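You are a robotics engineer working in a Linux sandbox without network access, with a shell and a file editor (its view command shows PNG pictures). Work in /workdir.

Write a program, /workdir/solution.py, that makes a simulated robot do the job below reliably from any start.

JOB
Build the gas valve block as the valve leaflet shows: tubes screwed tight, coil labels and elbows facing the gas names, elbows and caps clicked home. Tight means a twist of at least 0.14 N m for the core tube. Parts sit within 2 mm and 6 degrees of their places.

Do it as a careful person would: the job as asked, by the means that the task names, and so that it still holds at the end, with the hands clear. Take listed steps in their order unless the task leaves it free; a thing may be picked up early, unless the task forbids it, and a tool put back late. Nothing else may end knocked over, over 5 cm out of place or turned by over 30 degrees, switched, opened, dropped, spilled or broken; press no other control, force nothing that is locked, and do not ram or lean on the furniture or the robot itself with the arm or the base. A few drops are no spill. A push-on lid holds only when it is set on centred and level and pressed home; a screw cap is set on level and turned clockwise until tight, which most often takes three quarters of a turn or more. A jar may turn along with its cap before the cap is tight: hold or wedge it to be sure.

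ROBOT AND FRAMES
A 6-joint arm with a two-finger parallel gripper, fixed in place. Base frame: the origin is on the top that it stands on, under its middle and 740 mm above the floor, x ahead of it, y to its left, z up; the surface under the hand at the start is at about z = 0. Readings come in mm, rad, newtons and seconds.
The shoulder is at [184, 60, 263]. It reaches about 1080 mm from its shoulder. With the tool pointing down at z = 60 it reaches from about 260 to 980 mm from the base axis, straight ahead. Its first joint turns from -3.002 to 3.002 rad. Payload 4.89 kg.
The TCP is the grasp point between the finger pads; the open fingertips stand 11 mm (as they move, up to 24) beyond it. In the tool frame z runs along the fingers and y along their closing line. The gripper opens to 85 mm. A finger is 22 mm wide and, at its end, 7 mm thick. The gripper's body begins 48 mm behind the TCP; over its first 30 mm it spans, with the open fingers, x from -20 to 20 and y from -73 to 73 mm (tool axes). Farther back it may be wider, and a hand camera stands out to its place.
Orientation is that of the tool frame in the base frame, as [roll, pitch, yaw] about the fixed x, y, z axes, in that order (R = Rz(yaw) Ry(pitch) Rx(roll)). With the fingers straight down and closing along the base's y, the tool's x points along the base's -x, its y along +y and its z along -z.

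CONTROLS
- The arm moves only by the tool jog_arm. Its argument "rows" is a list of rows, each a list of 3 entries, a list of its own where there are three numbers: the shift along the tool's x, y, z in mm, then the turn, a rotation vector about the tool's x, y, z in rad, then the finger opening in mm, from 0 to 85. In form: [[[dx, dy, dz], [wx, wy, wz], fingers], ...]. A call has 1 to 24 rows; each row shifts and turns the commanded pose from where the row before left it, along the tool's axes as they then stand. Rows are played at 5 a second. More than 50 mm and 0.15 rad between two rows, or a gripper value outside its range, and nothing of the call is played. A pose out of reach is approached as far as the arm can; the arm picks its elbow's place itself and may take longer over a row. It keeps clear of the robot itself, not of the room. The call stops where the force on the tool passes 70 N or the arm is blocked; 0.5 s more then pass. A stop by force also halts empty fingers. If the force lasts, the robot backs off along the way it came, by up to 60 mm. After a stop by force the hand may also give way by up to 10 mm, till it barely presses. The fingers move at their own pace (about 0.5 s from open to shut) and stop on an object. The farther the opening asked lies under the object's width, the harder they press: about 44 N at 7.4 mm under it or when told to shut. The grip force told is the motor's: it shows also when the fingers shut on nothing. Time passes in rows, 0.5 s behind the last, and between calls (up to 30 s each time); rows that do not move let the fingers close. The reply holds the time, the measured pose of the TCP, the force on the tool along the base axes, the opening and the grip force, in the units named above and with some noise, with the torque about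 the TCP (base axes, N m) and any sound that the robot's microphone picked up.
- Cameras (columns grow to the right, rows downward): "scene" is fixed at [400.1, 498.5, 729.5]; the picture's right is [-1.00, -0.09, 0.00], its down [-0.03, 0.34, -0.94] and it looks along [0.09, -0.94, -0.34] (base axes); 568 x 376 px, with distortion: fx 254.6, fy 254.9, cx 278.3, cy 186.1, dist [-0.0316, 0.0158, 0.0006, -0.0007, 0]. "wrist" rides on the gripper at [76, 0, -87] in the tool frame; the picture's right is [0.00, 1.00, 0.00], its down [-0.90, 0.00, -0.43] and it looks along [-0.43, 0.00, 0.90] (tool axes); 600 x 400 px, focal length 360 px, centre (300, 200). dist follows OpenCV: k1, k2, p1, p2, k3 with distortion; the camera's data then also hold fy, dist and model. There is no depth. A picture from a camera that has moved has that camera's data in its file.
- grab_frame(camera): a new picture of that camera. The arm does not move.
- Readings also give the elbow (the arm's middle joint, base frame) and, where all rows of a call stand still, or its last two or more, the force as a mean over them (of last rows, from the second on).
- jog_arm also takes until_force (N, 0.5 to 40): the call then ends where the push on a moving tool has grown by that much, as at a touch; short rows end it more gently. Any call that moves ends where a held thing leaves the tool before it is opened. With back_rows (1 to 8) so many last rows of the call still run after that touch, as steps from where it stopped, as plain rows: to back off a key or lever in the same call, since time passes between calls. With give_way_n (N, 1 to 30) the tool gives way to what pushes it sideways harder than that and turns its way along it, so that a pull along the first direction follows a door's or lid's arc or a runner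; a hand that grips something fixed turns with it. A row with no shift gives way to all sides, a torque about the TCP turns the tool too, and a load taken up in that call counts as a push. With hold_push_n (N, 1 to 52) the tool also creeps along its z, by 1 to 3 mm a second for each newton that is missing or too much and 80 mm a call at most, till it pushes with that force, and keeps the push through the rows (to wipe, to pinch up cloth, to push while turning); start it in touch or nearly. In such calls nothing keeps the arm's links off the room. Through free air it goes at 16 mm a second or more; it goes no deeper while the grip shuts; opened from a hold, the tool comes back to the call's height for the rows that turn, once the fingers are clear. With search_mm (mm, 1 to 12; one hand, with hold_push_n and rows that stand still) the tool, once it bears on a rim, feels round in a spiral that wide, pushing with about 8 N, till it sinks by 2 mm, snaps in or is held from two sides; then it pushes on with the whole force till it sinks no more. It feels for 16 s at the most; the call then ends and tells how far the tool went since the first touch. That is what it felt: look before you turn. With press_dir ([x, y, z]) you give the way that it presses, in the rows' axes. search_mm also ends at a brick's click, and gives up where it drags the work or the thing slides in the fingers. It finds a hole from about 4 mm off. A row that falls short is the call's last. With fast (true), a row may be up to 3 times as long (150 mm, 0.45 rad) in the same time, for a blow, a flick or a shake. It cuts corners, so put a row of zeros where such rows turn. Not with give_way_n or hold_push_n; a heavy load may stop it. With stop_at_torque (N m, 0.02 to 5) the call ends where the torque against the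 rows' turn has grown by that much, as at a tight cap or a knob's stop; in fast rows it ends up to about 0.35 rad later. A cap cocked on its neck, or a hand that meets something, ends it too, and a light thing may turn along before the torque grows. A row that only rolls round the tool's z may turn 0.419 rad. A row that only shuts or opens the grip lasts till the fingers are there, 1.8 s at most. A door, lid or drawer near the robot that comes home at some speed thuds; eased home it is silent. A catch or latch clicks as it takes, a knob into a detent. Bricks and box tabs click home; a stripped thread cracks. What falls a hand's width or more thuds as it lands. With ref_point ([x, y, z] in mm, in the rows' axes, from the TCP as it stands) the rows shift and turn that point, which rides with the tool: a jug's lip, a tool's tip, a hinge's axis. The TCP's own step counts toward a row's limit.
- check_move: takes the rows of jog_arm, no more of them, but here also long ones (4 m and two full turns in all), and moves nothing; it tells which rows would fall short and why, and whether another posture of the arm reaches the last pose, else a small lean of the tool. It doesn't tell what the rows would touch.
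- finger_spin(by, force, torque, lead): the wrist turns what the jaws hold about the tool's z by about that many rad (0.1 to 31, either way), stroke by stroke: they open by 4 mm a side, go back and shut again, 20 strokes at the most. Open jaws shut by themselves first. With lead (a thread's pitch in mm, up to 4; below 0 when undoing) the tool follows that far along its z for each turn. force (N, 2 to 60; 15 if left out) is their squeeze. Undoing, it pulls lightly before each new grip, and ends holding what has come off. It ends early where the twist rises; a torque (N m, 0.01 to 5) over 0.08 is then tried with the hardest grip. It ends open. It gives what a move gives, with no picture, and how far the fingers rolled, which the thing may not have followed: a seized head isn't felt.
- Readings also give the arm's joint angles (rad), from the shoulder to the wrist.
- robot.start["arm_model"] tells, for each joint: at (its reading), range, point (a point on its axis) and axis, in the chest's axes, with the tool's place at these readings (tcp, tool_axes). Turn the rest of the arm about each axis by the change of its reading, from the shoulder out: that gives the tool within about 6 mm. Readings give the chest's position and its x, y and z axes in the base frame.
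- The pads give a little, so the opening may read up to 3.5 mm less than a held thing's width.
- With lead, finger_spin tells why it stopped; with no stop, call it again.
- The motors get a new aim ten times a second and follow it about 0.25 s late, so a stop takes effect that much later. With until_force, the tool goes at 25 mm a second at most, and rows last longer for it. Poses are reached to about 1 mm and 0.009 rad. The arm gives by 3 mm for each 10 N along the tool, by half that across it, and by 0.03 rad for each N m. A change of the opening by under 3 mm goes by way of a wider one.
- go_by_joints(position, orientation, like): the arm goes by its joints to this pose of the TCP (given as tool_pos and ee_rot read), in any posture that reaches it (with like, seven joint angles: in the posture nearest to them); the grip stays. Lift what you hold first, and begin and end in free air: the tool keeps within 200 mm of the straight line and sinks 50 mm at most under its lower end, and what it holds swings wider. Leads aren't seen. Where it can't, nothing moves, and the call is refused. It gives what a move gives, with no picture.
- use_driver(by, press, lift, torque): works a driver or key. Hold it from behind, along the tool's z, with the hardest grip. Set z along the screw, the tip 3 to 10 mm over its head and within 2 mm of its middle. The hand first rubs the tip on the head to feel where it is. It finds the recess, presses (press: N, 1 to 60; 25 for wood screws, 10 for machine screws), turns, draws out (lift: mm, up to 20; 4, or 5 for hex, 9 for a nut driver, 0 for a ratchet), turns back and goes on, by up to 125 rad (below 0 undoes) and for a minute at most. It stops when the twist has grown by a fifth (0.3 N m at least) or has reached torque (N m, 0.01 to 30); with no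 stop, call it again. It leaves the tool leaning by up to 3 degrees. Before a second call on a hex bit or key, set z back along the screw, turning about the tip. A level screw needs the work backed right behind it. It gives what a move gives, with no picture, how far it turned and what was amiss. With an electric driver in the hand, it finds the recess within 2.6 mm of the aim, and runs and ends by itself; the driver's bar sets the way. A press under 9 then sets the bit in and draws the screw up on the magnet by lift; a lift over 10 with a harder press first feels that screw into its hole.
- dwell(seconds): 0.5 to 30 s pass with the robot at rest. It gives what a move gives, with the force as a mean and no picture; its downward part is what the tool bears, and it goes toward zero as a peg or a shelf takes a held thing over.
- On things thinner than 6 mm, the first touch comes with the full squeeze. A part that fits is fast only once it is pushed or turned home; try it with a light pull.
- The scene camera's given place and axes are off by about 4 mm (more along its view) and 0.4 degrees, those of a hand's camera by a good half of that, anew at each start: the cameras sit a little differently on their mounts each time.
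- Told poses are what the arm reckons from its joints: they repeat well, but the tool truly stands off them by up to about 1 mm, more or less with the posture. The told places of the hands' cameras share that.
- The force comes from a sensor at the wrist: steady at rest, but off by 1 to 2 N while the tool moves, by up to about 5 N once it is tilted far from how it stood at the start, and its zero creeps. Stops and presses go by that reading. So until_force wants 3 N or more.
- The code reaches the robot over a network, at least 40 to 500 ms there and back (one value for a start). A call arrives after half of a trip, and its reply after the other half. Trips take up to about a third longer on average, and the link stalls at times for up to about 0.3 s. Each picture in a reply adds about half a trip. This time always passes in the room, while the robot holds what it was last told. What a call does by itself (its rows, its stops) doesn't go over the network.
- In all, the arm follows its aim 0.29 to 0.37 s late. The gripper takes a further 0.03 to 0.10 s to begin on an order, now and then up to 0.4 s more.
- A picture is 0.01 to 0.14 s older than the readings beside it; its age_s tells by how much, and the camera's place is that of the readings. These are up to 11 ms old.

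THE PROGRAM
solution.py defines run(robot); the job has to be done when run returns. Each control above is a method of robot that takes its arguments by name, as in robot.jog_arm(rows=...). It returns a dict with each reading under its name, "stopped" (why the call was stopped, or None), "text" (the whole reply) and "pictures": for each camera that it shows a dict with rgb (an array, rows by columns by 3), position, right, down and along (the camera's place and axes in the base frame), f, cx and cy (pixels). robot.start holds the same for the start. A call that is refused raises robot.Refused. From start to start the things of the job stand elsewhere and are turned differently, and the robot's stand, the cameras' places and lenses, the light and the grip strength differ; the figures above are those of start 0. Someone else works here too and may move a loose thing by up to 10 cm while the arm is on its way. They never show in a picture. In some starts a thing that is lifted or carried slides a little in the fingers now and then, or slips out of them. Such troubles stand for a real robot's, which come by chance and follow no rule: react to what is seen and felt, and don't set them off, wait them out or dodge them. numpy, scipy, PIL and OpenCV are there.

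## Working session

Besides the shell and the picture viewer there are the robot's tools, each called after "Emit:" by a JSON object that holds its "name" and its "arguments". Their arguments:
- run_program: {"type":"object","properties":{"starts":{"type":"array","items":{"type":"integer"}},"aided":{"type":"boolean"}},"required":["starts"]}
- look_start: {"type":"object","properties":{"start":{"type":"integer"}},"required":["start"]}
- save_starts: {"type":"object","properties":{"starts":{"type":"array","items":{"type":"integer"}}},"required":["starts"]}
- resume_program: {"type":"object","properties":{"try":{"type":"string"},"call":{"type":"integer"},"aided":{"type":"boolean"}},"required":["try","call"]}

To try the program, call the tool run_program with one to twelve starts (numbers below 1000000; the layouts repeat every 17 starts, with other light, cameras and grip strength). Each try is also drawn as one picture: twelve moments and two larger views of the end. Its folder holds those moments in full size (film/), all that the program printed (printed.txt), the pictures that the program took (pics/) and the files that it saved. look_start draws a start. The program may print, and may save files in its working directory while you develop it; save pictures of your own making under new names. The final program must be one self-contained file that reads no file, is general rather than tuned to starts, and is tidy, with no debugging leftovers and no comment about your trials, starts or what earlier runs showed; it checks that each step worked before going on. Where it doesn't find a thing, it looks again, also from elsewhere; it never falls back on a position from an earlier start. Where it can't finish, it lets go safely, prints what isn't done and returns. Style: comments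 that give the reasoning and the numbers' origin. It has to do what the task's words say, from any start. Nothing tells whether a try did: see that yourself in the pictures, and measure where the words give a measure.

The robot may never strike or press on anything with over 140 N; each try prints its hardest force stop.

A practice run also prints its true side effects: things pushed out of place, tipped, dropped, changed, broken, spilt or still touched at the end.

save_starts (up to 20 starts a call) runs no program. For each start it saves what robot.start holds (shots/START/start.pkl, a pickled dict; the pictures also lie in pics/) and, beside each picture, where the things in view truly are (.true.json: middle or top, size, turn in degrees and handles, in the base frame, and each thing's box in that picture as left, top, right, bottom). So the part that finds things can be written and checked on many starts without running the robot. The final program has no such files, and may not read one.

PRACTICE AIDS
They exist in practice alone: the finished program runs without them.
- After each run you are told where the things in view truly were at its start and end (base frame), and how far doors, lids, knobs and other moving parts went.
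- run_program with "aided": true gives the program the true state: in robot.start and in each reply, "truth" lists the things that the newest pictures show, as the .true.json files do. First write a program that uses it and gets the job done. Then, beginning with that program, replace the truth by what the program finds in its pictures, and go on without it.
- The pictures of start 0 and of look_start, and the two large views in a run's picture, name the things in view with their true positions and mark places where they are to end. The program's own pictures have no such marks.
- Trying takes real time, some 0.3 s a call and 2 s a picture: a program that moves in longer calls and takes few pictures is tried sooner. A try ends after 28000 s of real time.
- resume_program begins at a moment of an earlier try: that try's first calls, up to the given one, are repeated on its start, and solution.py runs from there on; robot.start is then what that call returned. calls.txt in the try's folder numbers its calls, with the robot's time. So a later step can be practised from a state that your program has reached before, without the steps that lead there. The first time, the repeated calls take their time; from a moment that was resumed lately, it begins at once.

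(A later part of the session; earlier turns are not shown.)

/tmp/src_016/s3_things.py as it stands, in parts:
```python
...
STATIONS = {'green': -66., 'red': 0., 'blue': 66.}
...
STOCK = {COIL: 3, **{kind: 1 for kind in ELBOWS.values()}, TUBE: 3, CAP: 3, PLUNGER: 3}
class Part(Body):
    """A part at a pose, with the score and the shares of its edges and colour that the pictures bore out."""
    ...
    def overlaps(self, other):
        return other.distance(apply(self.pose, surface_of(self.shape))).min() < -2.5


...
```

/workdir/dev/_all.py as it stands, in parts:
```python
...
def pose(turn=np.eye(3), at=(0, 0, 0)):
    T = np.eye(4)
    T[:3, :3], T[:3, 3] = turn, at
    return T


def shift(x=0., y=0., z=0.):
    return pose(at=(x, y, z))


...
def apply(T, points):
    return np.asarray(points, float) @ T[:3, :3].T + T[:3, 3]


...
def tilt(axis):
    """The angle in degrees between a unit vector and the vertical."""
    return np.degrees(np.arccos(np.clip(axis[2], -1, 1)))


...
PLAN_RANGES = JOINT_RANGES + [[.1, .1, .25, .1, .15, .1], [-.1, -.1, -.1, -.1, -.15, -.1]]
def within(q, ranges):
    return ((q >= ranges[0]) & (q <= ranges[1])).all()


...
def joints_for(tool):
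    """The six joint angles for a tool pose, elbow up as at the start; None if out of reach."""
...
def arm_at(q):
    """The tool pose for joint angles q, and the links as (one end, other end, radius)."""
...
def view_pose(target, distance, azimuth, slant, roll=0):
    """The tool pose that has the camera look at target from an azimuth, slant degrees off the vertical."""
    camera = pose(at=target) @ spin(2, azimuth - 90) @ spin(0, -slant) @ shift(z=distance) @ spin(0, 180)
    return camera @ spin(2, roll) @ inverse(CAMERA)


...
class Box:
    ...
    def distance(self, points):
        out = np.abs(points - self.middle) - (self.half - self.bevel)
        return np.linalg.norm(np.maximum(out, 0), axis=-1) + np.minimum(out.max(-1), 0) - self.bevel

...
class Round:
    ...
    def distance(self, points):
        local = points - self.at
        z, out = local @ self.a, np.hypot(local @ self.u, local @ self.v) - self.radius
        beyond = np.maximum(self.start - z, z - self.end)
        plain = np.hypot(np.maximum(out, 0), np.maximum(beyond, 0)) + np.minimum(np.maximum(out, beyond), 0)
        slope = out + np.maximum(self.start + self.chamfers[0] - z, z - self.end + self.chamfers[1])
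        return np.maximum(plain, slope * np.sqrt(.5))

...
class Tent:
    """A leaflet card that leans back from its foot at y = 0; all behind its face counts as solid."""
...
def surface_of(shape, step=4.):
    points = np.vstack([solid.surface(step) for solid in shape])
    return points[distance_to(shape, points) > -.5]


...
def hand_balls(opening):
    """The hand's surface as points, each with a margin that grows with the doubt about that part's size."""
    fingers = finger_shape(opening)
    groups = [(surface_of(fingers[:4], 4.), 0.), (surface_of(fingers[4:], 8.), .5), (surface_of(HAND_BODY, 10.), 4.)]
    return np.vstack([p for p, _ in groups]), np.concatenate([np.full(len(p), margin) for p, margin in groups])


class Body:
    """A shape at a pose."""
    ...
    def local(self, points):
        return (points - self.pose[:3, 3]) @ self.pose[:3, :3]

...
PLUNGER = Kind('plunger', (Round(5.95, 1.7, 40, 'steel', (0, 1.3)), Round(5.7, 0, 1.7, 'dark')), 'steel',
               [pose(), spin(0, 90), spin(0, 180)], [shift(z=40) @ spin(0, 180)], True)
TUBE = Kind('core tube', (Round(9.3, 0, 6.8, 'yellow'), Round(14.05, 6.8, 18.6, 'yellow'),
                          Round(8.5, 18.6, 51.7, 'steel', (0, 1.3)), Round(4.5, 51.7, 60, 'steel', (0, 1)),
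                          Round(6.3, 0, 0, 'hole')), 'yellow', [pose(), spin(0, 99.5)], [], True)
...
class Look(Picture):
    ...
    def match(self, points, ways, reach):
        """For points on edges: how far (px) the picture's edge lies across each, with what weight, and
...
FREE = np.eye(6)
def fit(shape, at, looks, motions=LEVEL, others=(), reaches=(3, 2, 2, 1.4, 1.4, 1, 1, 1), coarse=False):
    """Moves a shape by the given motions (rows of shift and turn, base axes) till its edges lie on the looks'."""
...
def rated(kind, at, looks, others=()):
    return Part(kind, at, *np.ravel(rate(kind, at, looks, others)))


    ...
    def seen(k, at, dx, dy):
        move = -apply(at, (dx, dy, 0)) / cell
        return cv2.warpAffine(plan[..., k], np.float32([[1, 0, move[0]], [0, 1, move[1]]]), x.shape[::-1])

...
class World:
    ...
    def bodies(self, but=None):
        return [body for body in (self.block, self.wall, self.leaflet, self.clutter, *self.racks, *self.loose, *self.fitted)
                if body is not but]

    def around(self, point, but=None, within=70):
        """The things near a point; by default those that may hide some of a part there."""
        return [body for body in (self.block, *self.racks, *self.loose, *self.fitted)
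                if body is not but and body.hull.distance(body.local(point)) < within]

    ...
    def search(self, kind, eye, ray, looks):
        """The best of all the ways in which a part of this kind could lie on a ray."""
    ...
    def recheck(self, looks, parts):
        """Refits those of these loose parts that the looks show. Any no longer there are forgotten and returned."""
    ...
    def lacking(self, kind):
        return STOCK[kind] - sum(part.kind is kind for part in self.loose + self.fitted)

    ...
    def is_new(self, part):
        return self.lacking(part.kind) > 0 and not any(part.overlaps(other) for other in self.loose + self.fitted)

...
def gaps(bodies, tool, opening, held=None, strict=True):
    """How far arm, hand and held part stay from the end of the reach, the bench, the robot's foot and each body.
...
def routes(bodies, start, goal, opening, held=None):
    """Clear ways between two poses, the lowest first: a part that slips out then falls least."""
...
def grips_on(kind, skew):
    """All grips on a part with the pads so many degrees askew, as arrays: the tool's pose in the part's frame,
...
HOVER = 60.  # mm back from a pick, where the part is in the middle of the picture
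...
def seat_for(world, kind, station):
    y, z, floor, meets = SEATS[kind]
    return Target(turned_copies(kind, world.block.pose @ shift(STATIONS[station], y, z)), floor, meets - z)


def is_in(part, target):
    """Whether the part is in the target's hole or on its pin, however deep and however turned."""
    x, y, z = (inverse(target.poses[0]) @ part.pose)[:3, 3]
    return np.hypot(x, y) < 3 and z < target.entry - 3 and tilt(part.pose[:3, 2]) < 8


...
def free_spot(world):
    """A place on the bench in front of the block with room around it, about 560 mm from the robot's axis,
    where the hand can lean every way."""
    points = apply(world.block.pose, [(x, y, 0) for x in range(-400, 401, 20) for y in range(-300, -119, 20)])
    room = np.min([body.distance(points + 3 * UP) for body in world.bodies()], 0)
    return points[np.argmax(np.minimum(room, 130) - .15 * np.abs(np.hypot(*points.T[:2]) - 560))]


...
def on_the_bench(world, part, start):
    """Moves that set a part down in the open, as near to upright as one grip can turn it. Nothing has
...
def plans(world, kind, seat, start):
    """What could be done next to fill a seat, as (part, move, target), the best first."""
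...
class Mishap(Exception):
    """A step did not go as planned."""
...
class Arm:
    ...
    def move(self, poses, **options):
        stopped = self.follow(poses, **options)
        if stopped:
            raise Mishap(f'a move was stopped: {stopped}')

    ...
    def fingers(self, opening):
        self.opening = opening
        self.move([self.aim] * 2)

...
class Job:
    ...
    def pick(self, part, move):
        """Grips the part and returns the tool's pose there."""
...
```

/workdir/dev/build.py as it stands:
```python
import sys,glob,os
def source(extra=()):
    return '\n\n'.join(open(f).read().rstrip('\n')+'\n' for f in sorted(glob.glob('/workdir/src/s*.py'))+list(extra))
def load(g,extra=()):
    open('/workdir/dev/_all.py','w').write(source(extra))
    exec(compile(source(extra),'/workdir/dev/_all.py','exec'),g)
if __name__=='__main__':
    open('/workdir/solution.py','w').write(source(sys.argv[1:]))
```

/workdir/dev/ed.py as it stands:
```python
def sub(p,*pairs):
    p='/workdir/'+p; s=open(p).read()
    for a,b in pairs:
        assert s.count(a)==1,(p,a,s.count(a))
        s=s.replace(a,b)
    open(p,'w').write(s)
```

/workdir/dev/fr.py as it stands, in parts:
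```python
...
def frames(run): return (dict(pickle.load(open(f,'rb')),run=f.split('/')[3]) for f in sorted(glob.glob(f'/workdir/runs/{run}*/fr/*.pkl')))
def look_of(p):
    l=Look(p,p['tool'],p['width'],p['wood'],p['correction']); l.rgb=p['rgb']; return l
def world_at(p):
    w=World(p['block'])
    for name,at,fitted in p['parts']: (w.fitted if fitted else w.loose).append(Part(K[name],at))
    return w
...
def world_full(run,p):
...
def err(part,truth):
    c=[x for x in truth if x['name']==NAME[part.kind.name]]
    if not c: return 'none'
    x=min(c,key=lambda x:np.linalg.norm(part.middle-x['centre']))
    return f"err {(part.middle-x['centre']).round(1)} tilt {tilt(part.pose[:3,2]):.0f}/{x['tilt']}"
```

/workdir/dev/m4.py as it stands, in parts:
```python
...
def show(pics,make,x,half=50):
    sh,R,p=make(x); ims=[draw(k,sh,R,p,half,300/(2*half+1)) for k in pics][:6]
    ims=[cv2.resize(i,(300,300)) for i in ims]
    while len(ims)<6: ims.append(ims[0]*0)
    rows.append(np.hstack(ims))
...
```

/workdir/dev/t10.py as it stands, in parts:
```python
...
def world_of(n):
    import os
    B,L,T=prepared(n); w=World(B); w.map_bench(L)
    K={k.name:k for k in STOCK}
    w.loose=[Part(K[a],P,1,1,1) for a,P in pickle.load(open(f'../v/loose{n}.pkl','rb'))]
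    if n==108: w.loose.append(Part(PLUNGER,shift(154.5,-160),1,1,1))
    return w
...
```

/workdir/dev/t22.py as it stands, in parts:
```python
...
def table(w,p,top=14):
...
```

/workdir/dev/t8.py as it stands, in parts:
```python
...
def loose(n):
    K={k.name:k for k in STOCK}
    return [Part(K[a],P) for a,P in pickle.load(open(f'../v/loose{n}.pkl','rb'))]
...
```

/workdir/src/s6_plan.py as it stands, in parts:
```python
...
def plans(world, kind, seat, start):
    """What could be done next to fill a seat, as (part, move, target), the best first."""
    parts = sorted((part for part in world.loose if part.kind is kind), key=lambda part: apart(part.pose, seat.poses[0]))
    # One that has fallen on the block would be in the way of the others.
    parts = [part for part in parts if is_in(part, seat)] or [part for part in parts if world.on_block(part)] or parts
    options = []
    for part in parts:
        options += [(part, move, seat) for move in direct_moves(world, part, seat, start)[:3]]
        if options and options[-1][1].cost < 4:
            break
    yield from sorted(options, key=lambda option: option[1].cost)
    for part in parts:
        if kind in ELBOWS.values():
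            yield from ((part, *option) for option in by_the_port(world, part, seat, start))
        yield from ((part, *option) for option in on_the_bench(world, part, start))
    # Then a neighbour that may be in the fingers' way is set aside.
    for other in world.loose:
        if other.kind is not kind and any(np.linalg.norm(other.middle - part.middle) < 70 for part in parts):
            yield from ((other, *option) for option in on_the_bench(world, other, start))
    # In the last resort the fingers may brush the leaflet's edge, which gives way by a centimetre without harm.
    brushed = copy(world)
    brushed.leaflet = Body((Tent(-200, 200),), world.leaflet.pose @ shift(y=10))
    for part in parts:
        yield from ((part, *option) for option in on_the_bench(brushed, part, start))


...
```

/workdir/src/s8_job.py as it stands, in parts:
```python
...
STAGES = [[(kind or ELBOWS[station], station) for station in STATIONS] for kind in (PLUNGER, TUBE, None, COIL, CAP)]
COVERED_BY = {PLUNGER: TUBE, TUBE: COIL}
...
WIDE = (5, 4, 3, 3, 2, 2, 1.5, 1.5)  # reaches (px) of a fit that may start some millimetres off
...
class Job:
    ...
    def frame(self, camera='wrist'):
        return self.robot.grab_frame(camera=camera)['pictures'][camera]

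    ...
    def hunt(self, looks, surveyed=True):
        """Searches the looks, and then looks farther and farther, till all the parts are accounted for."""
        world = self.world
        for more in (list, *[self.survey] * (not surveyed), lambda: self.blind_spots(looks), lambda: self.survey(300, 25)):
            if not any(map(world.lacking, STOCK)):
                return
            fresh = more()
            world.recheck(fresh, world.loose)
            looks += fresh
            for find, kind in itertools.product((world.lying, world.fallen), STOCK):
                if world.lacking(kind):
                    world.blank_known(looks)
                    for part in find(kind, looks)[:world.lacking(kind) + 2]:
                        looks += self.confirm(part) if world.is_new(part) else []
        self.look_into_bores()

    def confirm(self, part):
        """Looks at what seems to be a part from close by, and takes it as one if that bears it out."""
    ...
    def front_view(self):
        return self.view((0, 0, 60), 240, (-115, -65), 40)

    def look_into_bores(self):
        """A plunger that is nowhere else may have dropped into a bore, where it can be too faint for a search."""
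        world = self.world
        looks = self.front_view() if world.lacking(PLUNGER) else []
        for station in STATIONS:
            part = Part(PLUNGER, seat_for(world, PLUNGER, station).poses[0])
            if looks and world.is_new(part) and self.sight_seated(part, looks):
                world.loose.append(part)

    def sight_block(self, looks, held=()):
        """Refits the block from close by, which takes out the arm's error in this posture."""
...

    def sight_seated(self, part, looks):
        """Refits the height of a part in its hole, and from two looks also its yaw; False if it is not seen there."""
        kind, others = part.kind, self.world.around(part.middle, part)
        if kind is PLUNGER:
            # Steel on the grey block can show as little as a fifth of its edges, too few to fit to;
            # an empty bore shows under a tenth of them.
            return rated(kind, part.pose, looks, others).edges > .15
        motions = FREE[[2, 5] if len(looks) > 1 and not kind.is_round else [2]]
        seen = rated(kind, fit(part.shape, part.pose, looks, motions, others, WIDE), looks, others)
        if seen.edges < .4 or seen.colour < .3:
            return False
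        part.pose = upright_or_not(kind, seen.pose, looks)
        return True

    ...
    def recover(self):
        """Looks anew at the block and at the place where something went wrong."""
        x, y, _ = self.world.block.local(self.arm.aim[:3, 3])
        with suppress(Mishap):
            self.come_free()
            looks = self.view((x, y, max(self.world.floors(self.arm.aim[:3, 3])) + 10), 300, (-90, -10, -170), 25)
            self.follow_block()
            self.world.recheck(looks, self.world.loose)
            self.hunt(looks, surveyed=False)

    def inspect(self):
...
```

```bash
cd /workdir/dev && export OMP_NUM_THREADS=1 && cat > t23.py <<'EOF'
from t10 import *
w=world_of(113)
p=[p for p in w.loose if p.kind.name=='red elbow'][0]
w.loose=[q for q in w.loose if q.kind.name!='blue elbow']
print(p.kind.shape[0].low)
tools,widths,costs,groups,corners=grips_on(p.kind,0)
at=p.pose
room=(corners@at[2]).min(1); lean=np.degrees(np.arccos(np.clip(-tools[:,:3,2]@at[2,:3],-1,1)))
ok=np.nonzero((room>1.3)&(lean<70))[0]
res=[]
for k in ok:
    tool=at@tools[k]; q=joints_for(tool)
    if q is None or not within(q,PLAN_RANGES): continue
    links=arm_at(q)[1]
    ds=[]
    for a,b,r in links:
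        pts=a+np.outer(np.arange(8)/7,b-a); d=w.leaflet.distance(pts)-r; ds.append(d.min())
    hand,m=hand_balls(int(np.ceil(widths[k]+8))); d=w.leaflet.distance(apply(tool,hand))-m; i=d.argmin()
    res.append((min(min(ds),d.min()),widths[k],round(lean[k]),round(costs[k],1),np.round(ds),round(d.min()),hand[i].round(),w.leaflet.local(apply(tool,hand[i])).round(),w.leaflet.local(links[5][1]).round()))
res.sort(key=lambda r:-r[0]); seen=set()
for r in res:
    if (r[1],r[2]) in seen: continue
    seen.add((r[1],r[2])); print(*r)
EOF
python t23.py; grep -n "brush\|MISHAP" ../runs/016_start130/log.txt | head -20
```

```text
[ -3.9  -3.9 -23. ]
-5.320689286517819 32.5 60 8.0 [336. 220.  53.  35. 161.  94.   6.] -5 [  9. -42.  -1.] [-206.   22.   21.] [-210. -110.  104.]
-5.533722776613798 32.5 45 9.2 [347. 232.  59.  41. 166.  87.  13.] -6 [ -9. -48. -12.] [-202.   29.   46.] [-218.  -85.  138.]
-7.484411477103529 32.5 30 9.1 [337. 224.  51.  33. 142.  72.   5.] -7 [ -9. -48. -12.] [-202.   30.   44.] [-226.  -57.  161.]
-114.00994012651574 31.0 30 10.2 [ 263.  163.  -78.  -93.  -17.  -37. -114.] -64 [  98.  -22. -103.] [-125.  102.   68.] [-177.   64.  160.]
-126.96494121615308 31.0 45 8.4 [ 245.  149. -113. -113.  -47.  -56. -127.] -64 [  63.  -22. -112.] [-138.   99.   62.] [-147.   73.  134.]
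-142.6120453021793 31.0 60 10.4 [ 208.  115. -117. -129.  -83.  -79. -143.] -71 [  21.  -34. -132.] [-134.  112.   71.] [-119.   81.  100.]
79:      ! MISHAP the part slipped out
155:      ! MISHAP the part slipped out
679:    ! MISHAP the plunger of the blue station could not be fitted
680:  ! MISHAP the plunger of the blue station could not be fitted
```

```bash
cd /workdir/dev && export OMP_NUM_THREADS=1 && cat > t24.py <<'EOF'
from t10 import *
w=world_of(113)
p=[p for p in w.loose if p.kind.name=='red elbow'][0]
w.loose=[q for q in w.loose if q.kind.name!='blue elbow']
now=w.block.pose@view_pose((0,0,43),300,-90,25)
for g in (4,7,10,13,16,20):
    b=copy(w); b.leaflet=Body((Tent(-211+g,211-g),),w.leaflet.pose@shift(y=g))
    t=time.time()
    for m,tg in itertools.islice(on_the_bench(b,p,now),2):
        print(g,round(m.cost,1),m.width,m.opening,round(tilt(-m.pick[:3,2])),[round(gaps([w.leaflet],m.pick@shift(z=-k),m.opening)[3],1) for k in (0,14,30,45,60)],[round(gaps([w.leaflet],s@m.pick,m.width)[3],1) for s in m.way_out],
              bool(next(routes(w.bodies(),now,m.pick@shift(z=-HOVER),m.opening),None)),round(time.time()-t))
EOF
python t24.py
```

```text
10 15.7 32.5 40.5 45 [-8.5, -3.4, 1.3, 7.6, 19.1] [1.0, 7.6] True 0
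13 10.9 32.5 48.5 30 [-10.9, -5.8, -1.4, 5.4, 12.1] [1.1, 4.9] True 0
13 11.1 32.5 40.5 30 [-10.7, -4.8, 0.8, 3.6, 10.1] [-2.0, 4.5] True 0
16 9.6 32.5 48.5 30 [-10.9, -5.8, -1.4, 5.4, 12.1] [1.1, 4.9] True 0
16 9.7 32.5 48.5 30 [-11.8, -6.4, -1.6, 4.9, 9.8] [-1.2, 5.1] True 0
20 8.6 32.5 48.5 30 [-13.0, -6.2, -1.4, 3.6, 8.6] [-2.0, 4.5] True 0
20 8.7 32.5 48.5 30 [-11.8, -6.4, -1.6, 4.9, 9.8] [-1.2, 5.1] True 0
```

```bash
cd /workdir/dev && export OMP_NUM_THREADS=1 && cat > t24.py <<'EOF'
from t10 import *
w=world_of(113)
p=[p for p in w.loose if p.kind.name=='red elbow'][0]
now=w.block.pose@view_pose((0,0,43),300,-90,25)
w.loose=[q for q in w.loose if q.kind not in (PLUNGER,TUBE) and q.kind.name!='green elbow']
seat=seat_for(w,p.kind,'red')
for k in range(3):
    o=next(plans(w,p.kind,seat,now),None)
    if not o: break
    q,m,tg=o; q.pose=m.place@m.held; print(q.kind.name,w.block.local(q.middle),m.cost)
print([(q.kind.name,w.block.local(q.middle).round()) for q in w.loose])
print(w.block.local(free_spot(w)))
for g in (10,11,13,16):
    b=copy(w); b.leaflet=Body((Tent(-211+g,211-g),),w.leaflet.pose@shift(y=10))
    for m,tg in itertools.islice(on_the_bench(b,p,now),1):
        print(g,round(m.cost,1),m.width,m.opening,round(tilt(-m.pick[:3,2])))
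EOF
python t24.py
```

```text
blue elbow [  79.72 -300.16    9.76] 12.230189987611904
red elbow [ -59.31 -251.6     8.  ] 15.278450607923757
red elbow [  0.   -30.25  45.5 ] 13.384278259686008
[('coil', array([  20., -129.,   17.])), ('coil', array([ 344., -119.,   17.])), ('coil', array([ 173., -178.,   17.])), ('red elbow', array([  0., -30.,  46.])), ('blue elbow', array([  80., -300.,   10.])), ('cap', array([ 139., -116.,    6.])), ('cap', array([413.,  36.,   6.])), ('cap', array([ 48., 127.,   6.]))]
[ -60. -260.    0.]
```

```bash
cd /workdir/dev && export OMP_NUM_THREADS=1 && python - <<'EOF'
from ed import sub
sub('src/s6_plan.py',("""    brushed = copy(world)
    brushed.leaflet = Body((Tent(-200, 200),), world.leaflet.pose @ shift(y=10))
    for part in parts:
        yield""","""    brushed = copy(world)
    for give, part in itertools.product((8, 12, 16), parts):
        brushed.leaflet = Body((Tent(give - 211, 211 - give),), world.leaflet.pose @ shift(y=give))
        yield"""))
EOF
python t10.py 113; grep -n "MISHAP\|^ *> fill\|^ *> carry" ../runs/016_start142/log.txt | head; ls ../runs/016_start142/fr | tail -2
cat > t25.py <<'EOF'
from t22 import table
from fr import *
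run='016_start142'
p=[q for q in frames(run) if q['parts']][30]
w=world_full(run,p)
for q in w.loose:
    if q.kind is PLUNGER: print(q.pose[:3,3],tilt(q.pose[:3,2]),err(q,p['truth']))
print([(q.kind.name,q.pose[:3,3].round()) for q in w.loose if np.linalg.norm(q.pose[:2,3]-[155,-180])<150], w.block.pose[:3,3])
for q in w.loose:
    if q.kind is PLUNGER and q.pose[0,3]<170: table(w,q,6)
EOF
python t25.py
```

```text
113 40 s plun 4.3 w12+16 l15/15 | core 3.6 w17+16 l0/0 | core 3.6 w17+16 l0/0 | gree PORT45 16.0 w32+16 l45/45 | gree 4.3 w16+16 l0/0 sw | blue BENCH 12.3 w32+16 l38/38 | red  BENCH 12.5 w32+8 l30/30 | red  15.3 w32+16 l60/30 | blue 4.7 w16+16 l22/15 | cap 7.7 w22+16 l0/0 | cap 8.4 w22+16 l0/0 | cap 8.3 w22+16 l0/0 |
67:  > fill plunger green
68:    > carry <plunger [-110.8 -117.4   -0.1] t0> <move c3.4 w12 o28 lean 0/0> <target [-66.  20.  27.]> True
98:  > fill plunger red
339:    ! MISHAP the plunger of the red station could not be fitted
340:  ! MISHAP the plunger of the red station could not be fitted
0325.pkl
0329.pkl
[ 154.11 -158.76    0.  ] 1.2074182697257333e-06 err [-2.9 44.2  0. ] tilt 0/0
[ 154.   -158.48    0.  ] 8.537736462515939e-07 err [-3.  44.5  0. ] tilt 0/0
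[('red elbow', array([ 161., -234.,    8.])), ('plunger', array([ 154., -159.,    0.])), ('plunger', array([ 154., -158.,    0.]))] [ 289.55 -398.64    0.1 ]
2.1 0 20 16.0 30 7.1 True 1 [20.  2.  3. 20. 20. 20.] [-1.18  0.36  2.75  2.8   2.   -0.91]
1.7 0 0 16.0 45 6.8 True 1 [20.  2.  9. 20. 20. 20.] [-1.07  0.45  2.57  2.41  2.09 -0.61]
1.7 0 0 16.0 45 6.8 True 1 [20.  2. 14. 20. 20. 20.] [-0.97  0.48  2.64  2.59  2.18 -0.77]
1.7 0 0 16.0 45 6.8 True 1 [20.  2. 11. 20. 20. 20.] [-0.88  0.54  2.72  2.85  2.26 -0.97]
1.7 0 -20 16.0 45 6.8 True 1 [20.  2.  6. 20. 20. 20.] [-1.11  0.45  2.55  2.36  2.06 -0.57]
1.7 0 -20 16.0 45 6.8 True 1 [20.  2. 13. 20. 20. 20.] [-1.    0.47  2.62  2.52  2.15 -0.72]
120
2.1 0 0 16.0 30 7.1 True 1 [20.  2.  3. 20. 20. 20.] [-1.17  0.36  2.76  2.82  2.   -0.92]
1.8 0 -20 16.0 30 7.1 True 2 [20.  2.  2. 20. 20. 20.] [-1.2   0.35  2.74  2.76  1.98 -0.86]
1.7 0 0 16.0 45 6.8 True 1 [20.  2.  3. 20. 20. 20.] [-1.14  0.45  2.54  2.33  2.04 -0.53]
1.7 0 0 16.0 45 6.8 True 1 [20.  2. 12. 20. 20. 20.] [-1.03  0.46  2.6   2.48  2.13 -0.68]
1.7 0 0 16.0 45 6.8 True 1 [20.  2. 13. 20. 20. 20.] [-0.93  0.5   2.68  2.69  2.21 -0.85]
1.7 0 -20 16.0 45 6.8 True 1 [20.  2. 10. 20. 20. 20.] [-1.06  0.46  2.58  2.42  2.1  -0.62]
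118
```

```bash
cd /workdir/dev && sed -n 1,125p ../runs/016_start142/log.txt | grep -v "jog\|grab" | cut -c1-230 | head -60
```

```text
> build
  > get_to_know
    > find_block
      = [5] 
    > survey
    lying coil 12 cpu 4: <coil [ 358.5 -150.6   -0.1] t0> e0.70 c0.78  <coil [  98.5 -121.5   -0.1] t0> e0.69 c0.75  <coil [408.3  94.7  -0.1] t0> e0.68 c0.74 
    lying green elbow 12 cpu 1: <green elbow [ -47.1 -153.9    7.9] t90> e0.64 c0.83 
    lying red elbow 12 cpu 1: <red elbow [-165.5 -127.8    7.9] t90> e0.61 c0.81 
    lying blue elbow 12 cpu 0: <blue elbow [-336.8   85.5    7.9] t90> e0.60 c0.38 
    lying core tube 12 cpu 1: <core tube [-363.4  103.9   -0.1] t0> e0.76 c0.64  <core tube [-58.2 101.1  -0.1] t0> e0.74 c0.64  <core tube [-257.2  157.7   -0.1] t0> e0.73 c0.61 
    lying cap 12 cpu 0: <cap [ 258.7 -117.4   -0.1] t0> e0.94 c0.99  <cap [263.8 166.7  -0.1] t0> e0.91 c0.95  <cap [351.4  14.3  -0.1] t0> e0.91 c0.93 
    lying plunger 12 cpu 2: <plunger [-110.8 -117.4   -0.1] t0> e0.77 c0.38  <plunger [-240.3 -134.9   -0.1] t0> e0.71 c0.27  <plunger [-240.6 -135.    -0.1] t0> e0.59 c0.26  <plunger [-198.2 -130.8   -0.1] t0> e0.55 c0.27 
    > hunt [12]
  > fill plunger green
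    > carry <plunger [-110.8 -117.4   -0.1] t0> <move c3.4 w12 o28 lean 0/0> <target [-66.  20.  27.]> True
      > pick <plunger [-110.8 -117.4   -0.1] t0> <move c3.4 w12 o28 lean 0/0>
        recheck <plunger [-110.2 -118.2   -0.1] t0> moved 1.0 e0.71 c0.34 [err [0.9 1.2 0. ] tilt 0/0] 
        = [-110.2 -118.2   47.4] 
      > insert [-419.3 -354.8   26.9] 16
        > sight_held look <plunger [-399.2 -288.7   47.2] t180> False
          = <plunger [-65.6  19.9  57.8] t0> [err [ 1.   0.7 -0.1] tilt 0/0]
        > sight_block [1] [1]
      > let_go
        = <plunger [-66.6  20.4  27.1] t0> [err [  1.4   1.4 -30.8] tilt 0/0]
      > sight_seated <plunger [-66.  20.  27.] t0> [1]
        rate plunger [-66.  20.  27.] 27 e0.45 c0.97 [err [1.  0.8 0.1] tilt 0/0]
        = True 
  > fill plunger red
    > recover
      > come_free
      > follow_block
        > sight_block [2]
      > hunt [3] surveyed=False
    > recover
      > come_free
```

```bash
cd /workdir/dev && export OMP_NUM_THREADS=1 && python - <<'EOF'
from ed import sub
sub('src/s3_things.py',("""        return other.distance(apply(self.pose, surface_of(self.shape))).min() < -2.5""",
"""        return other.distance(apply(self.pose, np.vstack([surface_of(self.shape), self.kind.middle]))).min() < -2.5"""))
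sub('src/s8_job.py',
("""        self.look_into_bores()

""","""        self.look_at_seats()

"""),
("""    def look_into_bores(self):
        \"\"\"A plunger that is nowhere else may have dropped into a bore, where it can be too faint for a search.\"\"\"
        world = self.world
        looks = self.front_view() if world.lacking(PLUNGER) else []
        for station in STATIONS:
            part = Part(PLUNGER, seat_for(world, PLUNGER, station).poses[0])
            if looks and world.is_new(part) and self.sight_seated(part, looks):
                world.loose.append(part)
""","""    def look_at_seats(self, margin=0.):
        \"\"\"A missing part may have dropped into its place, where a search would overlook it.\"\"\"
        world = self.world
        looks = self.front_view() if any(map(world.lacking, STOCK)) else []
        for kind, station in itertools.chain(*STAGES):
            seat = seat_for(world, kind, station)
            part = Part(kind, seat.poses[0])
            taken = any(other.kind is kind and is_in(other, seat) for other in world.loose + world.fitted)
            if looks and world.lacking(kind) and not taken and self.sight_seated(part, looks, margin):
                world.loose.append(part)
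"""),
("""    def sight_seated(self, part, looks):
        \"\"\"Refits the height of a part in its hole, and from two looks also its yaw; False if it is not seen there.\"\"\"
""","""    def sight_seated(self, part, looks, margin=0.):
        \"\"\"Refits the height of a part in its hole, and from two looks also its yaw; False if it is not seen there.

        The margin is an extra share of its edges that must show.\"\"\"
"""),
("looks, others).edges > .15\n","looks, others).edges > .15 + margin\n"),
("if seen.edges < .4 or seen.colour < .3:","if seen.edges < .4 + margin or seen.colour < .3:"),
("""            self.world.recheck(looks, self.world.loose)
            self.hunt(""","""            self.world.recheck(looks, self.world.loose)
            self.look_at_seats(margin=.15)
            self.hunt("""))
EOF
cat > t26.py <<'EOF'
from fr import *
import re,collections
# edges/colour of present and absent parts in the inspect looks
res=collections.defaultdict(list)
for run in sys.argv[1:]:
    run=glob.glob(f'/workdir/runs/{run}*')[0].split('/')[-1]
    lines=open(f'/workdir/runs/{run}/log.txt').read().split('\n')
    for i,l in enumerate(lines):
        if l.strip()=='> inspect':
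            ns=[int(m.group(1)) for x in lines[i:i+14] if (m:=re.match(r'\s*#(\d+) grab',x))][:2]
            try: P=[frame(run,n) for n in ns]
            except Exception: continue
            L=[look_of(p) for p in P]; w=world_at(P[0])
            job=Job.__new__(Job); job.world=w; job.sight_block(L)
            for kind,st in itertools.chain(*STAGES):
                seat=seat_for(w,kind,st)
                part=next((q for q in w.fitted if q.kind is kind and is_in(q,seat)),None); there=part is not None
                if there and any(q.kind is COVERED_BY.get(kind) for q in w.fitted): continue
                at=seat.poses[0]; others=w.around(Part(kind,at).middle,part)
                if kind is not PLUNGER: at=fit(kind.shape,at,L,FREE[[2] if kind.is_round else [2,5]],others,WIDE)
                s=rated(kind,at,L,others)
                res[kind.name.split()[-1],there].append((round(s.edges,2),round(s.colour,2),run[-3:],len(w.fitted)))
for k in sorted(res):
    v=sorted(res[k],reverse=not k[1]); print(k,len(v),v[:5])
EOF
python t26.py 016_start127 016_start131 016_start132 016_start134 016_start137 016_start139 015_start119 015_start120 015_start121 015_start124
```

```text
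('cap', False) 114 [(0.25, 0.15, '139', 3), (0.22, 0.17, '132', 3), (0.2, 0.0, '132', 9), (0.2, 0.0, '132', 6), (0.19, 0.0, '132', 12)]
('cap', True) 24 [(0.69, 0.99, '124', 15), (0.72, 0.98, '134', 15), (0.77, 0.89, '127', 15), (0.77, 0.91, '127', 15), (0.77, 0.92, '139', 15)]
('coil', False) 84 [(0.12, 0.01, '134', 9), (0.11, 0.01, '134', 6), (0.1, 0.02, '124', 6), (0.09, 0.02, '139', 6), (0.09, 0.01, '134', 6)]
('coil', True) 54 [(0.74, 0.78, '127', 15), (0.74, 0.82, '127', 12), (0.76, 0.77, '127', 12), (0.77, 0.75, '127', 15), (0.77, 0.76, '139', 12)]
('elbow', False) 60 [(0.31, 0.63, '121', 6), (0.3, 0.65, '137', 3), (0.3, 0.63, '134', 6), (0.29, 0.64, '137', 6), (0.29, 0.63, '132', 6)]
('elbow', True) 78 [(0.66, 0.92, '127', 15), (0.67, 0.93, '127', 12), (0.68, 0.92, '127', 9), (0.68, 0.94, '127', 12), (0.69, 0.84, '127', 12)]
('plunger', True) 36 [(0.3, 0.93, '120', 3), (0.31, 0.92, '120', 3), (0.32, 0.92, '120', 3), (0.33, 0.92, '120', 3), (0.34, 0.91, '120', 3)]
('tube', False) 36 [(0.11, 0.0, '131', 3), (0.04, 0.0, '132', 3), (0.03, 0.0, '134', 3), (0.03, 0.0, '120', 3), (0.02, 0.0, '139', 3)]
('tube', True) 48 [(0.67, 0.63, '127', 9), (0.67, 0.63, '139', 6), (0.68, 0.63, '127', 9), (0.69, 0.57, '131', 6), (0.69, 0.58, '131', 9)]
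```

```bash
cd /workdir/dev && export OMP_NUM_THREADS=1 && cat > inject.py <<'EOF'
# ---- dev only: lets go of parts on the way, to practise the recovery ----
_RATE = .22
_travel = Arm.travel
def _drop(self, bodies, goal, opening=None):
    if 'rng' not in _S: _S['rng'] = np.random.default_rng(int(abs(self.robot.start['pictures']['wrist']['rgb'].astype(int).sum()))); _S['drops'] = 0
    rng = _S['rng']
    if self.held and _S['drops'] < 5 and rng.random() < _RATE:
        path = next(routes(bodies, self.aim, goal, self.width, self.held), None)
        if path:
            _S['drops'] += 1
            k = min(len(path), int(rng.random() * 1.25 * len(path)) + 1)
            self.move(path[:k]); held = self.held; self.held = None
            log('INJECT', held.kind.name, _b((self.tool @ held.pose)[:3, 3]), f'{k}/{len(path)}'); _print('INJECT', held.kind.name, _b((self.tool @ held.pose)[:3, 3]))
            self.fingers(self.width + 8); self.fingers(0.)
            raise Mishap('the part slipped out')
    return _travel(self, bodies, goal, opening)
Arm.travel = _drop
EOF
python t6.py 2>&1 | tail -20 | cut -c1-220
```

```text
111 15 searches 0 2.9 5.2
   labels [1.26, 0.32, 0.38] [0.82, 0.75, 0.73, 0.86, 0.81, 0.82]
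112 15 searches 0 3.1 5.7
   labels [0.33, 0.0, 0.0] [0.77, 0.69, 0.73, 0.85, 0.78, 0.77]
113 15 searches 0 3.0 4.5
   labels [0.0, 0.0, 0.25] [0.79, 0.67, 0.66, 0.84, 0.78, 0.75]
114 15 searches 0 3.0 4.4
   red elbow    sc    74 e 0.61 c 0.83 err [-1.1 -0.3 -0. ] tilt 90/90 yaw 72
   labels [0.0, 0.0, 0.28] [0.75, 0.72, 0.75, 0.86, 0.73, 0.73]
115 15 searches 0 3.0 5.0
   labels [0.86, 0.0, 0.0] [0.83, 0.77, 0.68, 0.8, 0.79, 0.75]
116 15 searches 0 3.0 5.9
   red elbow    sc    95 e 0.68 c 0.86 err [0.8 0.5 0.4] tilt 69/63 yaw -4
   labels [0.0, 0.28, 0.0] [0.77, 0.74, 0.69, 0.88, 0.78, 0.74]
100 15 searches 0 3.0 5.3
   green elbow  sc    80 e 0.62 c 0.79 err [ 0.1  0.2 -0. ] tilt 90/90 yaw -69
   labels [0.0, 0.0, 0.0] [0.69, 0.68, 0.64, 0.81, 0.76, 0.76]
118 15 searches 0 2.9 4.0
   coil         sc   175 e 0.68 c 0.68 err [1.1 0.2 0.1] tilt 10/7 yaw -0
   labels [0.4, 0.26, 0.0] [0.71, 0.72, 0.68, 0.79, 0.77, 0.69]
```

```bash
cd /workdir && python dev/build.py dev/trace.py && python -c "import ast;ast.parse(open('solution.py').read())"
```

```text
(no output)
```

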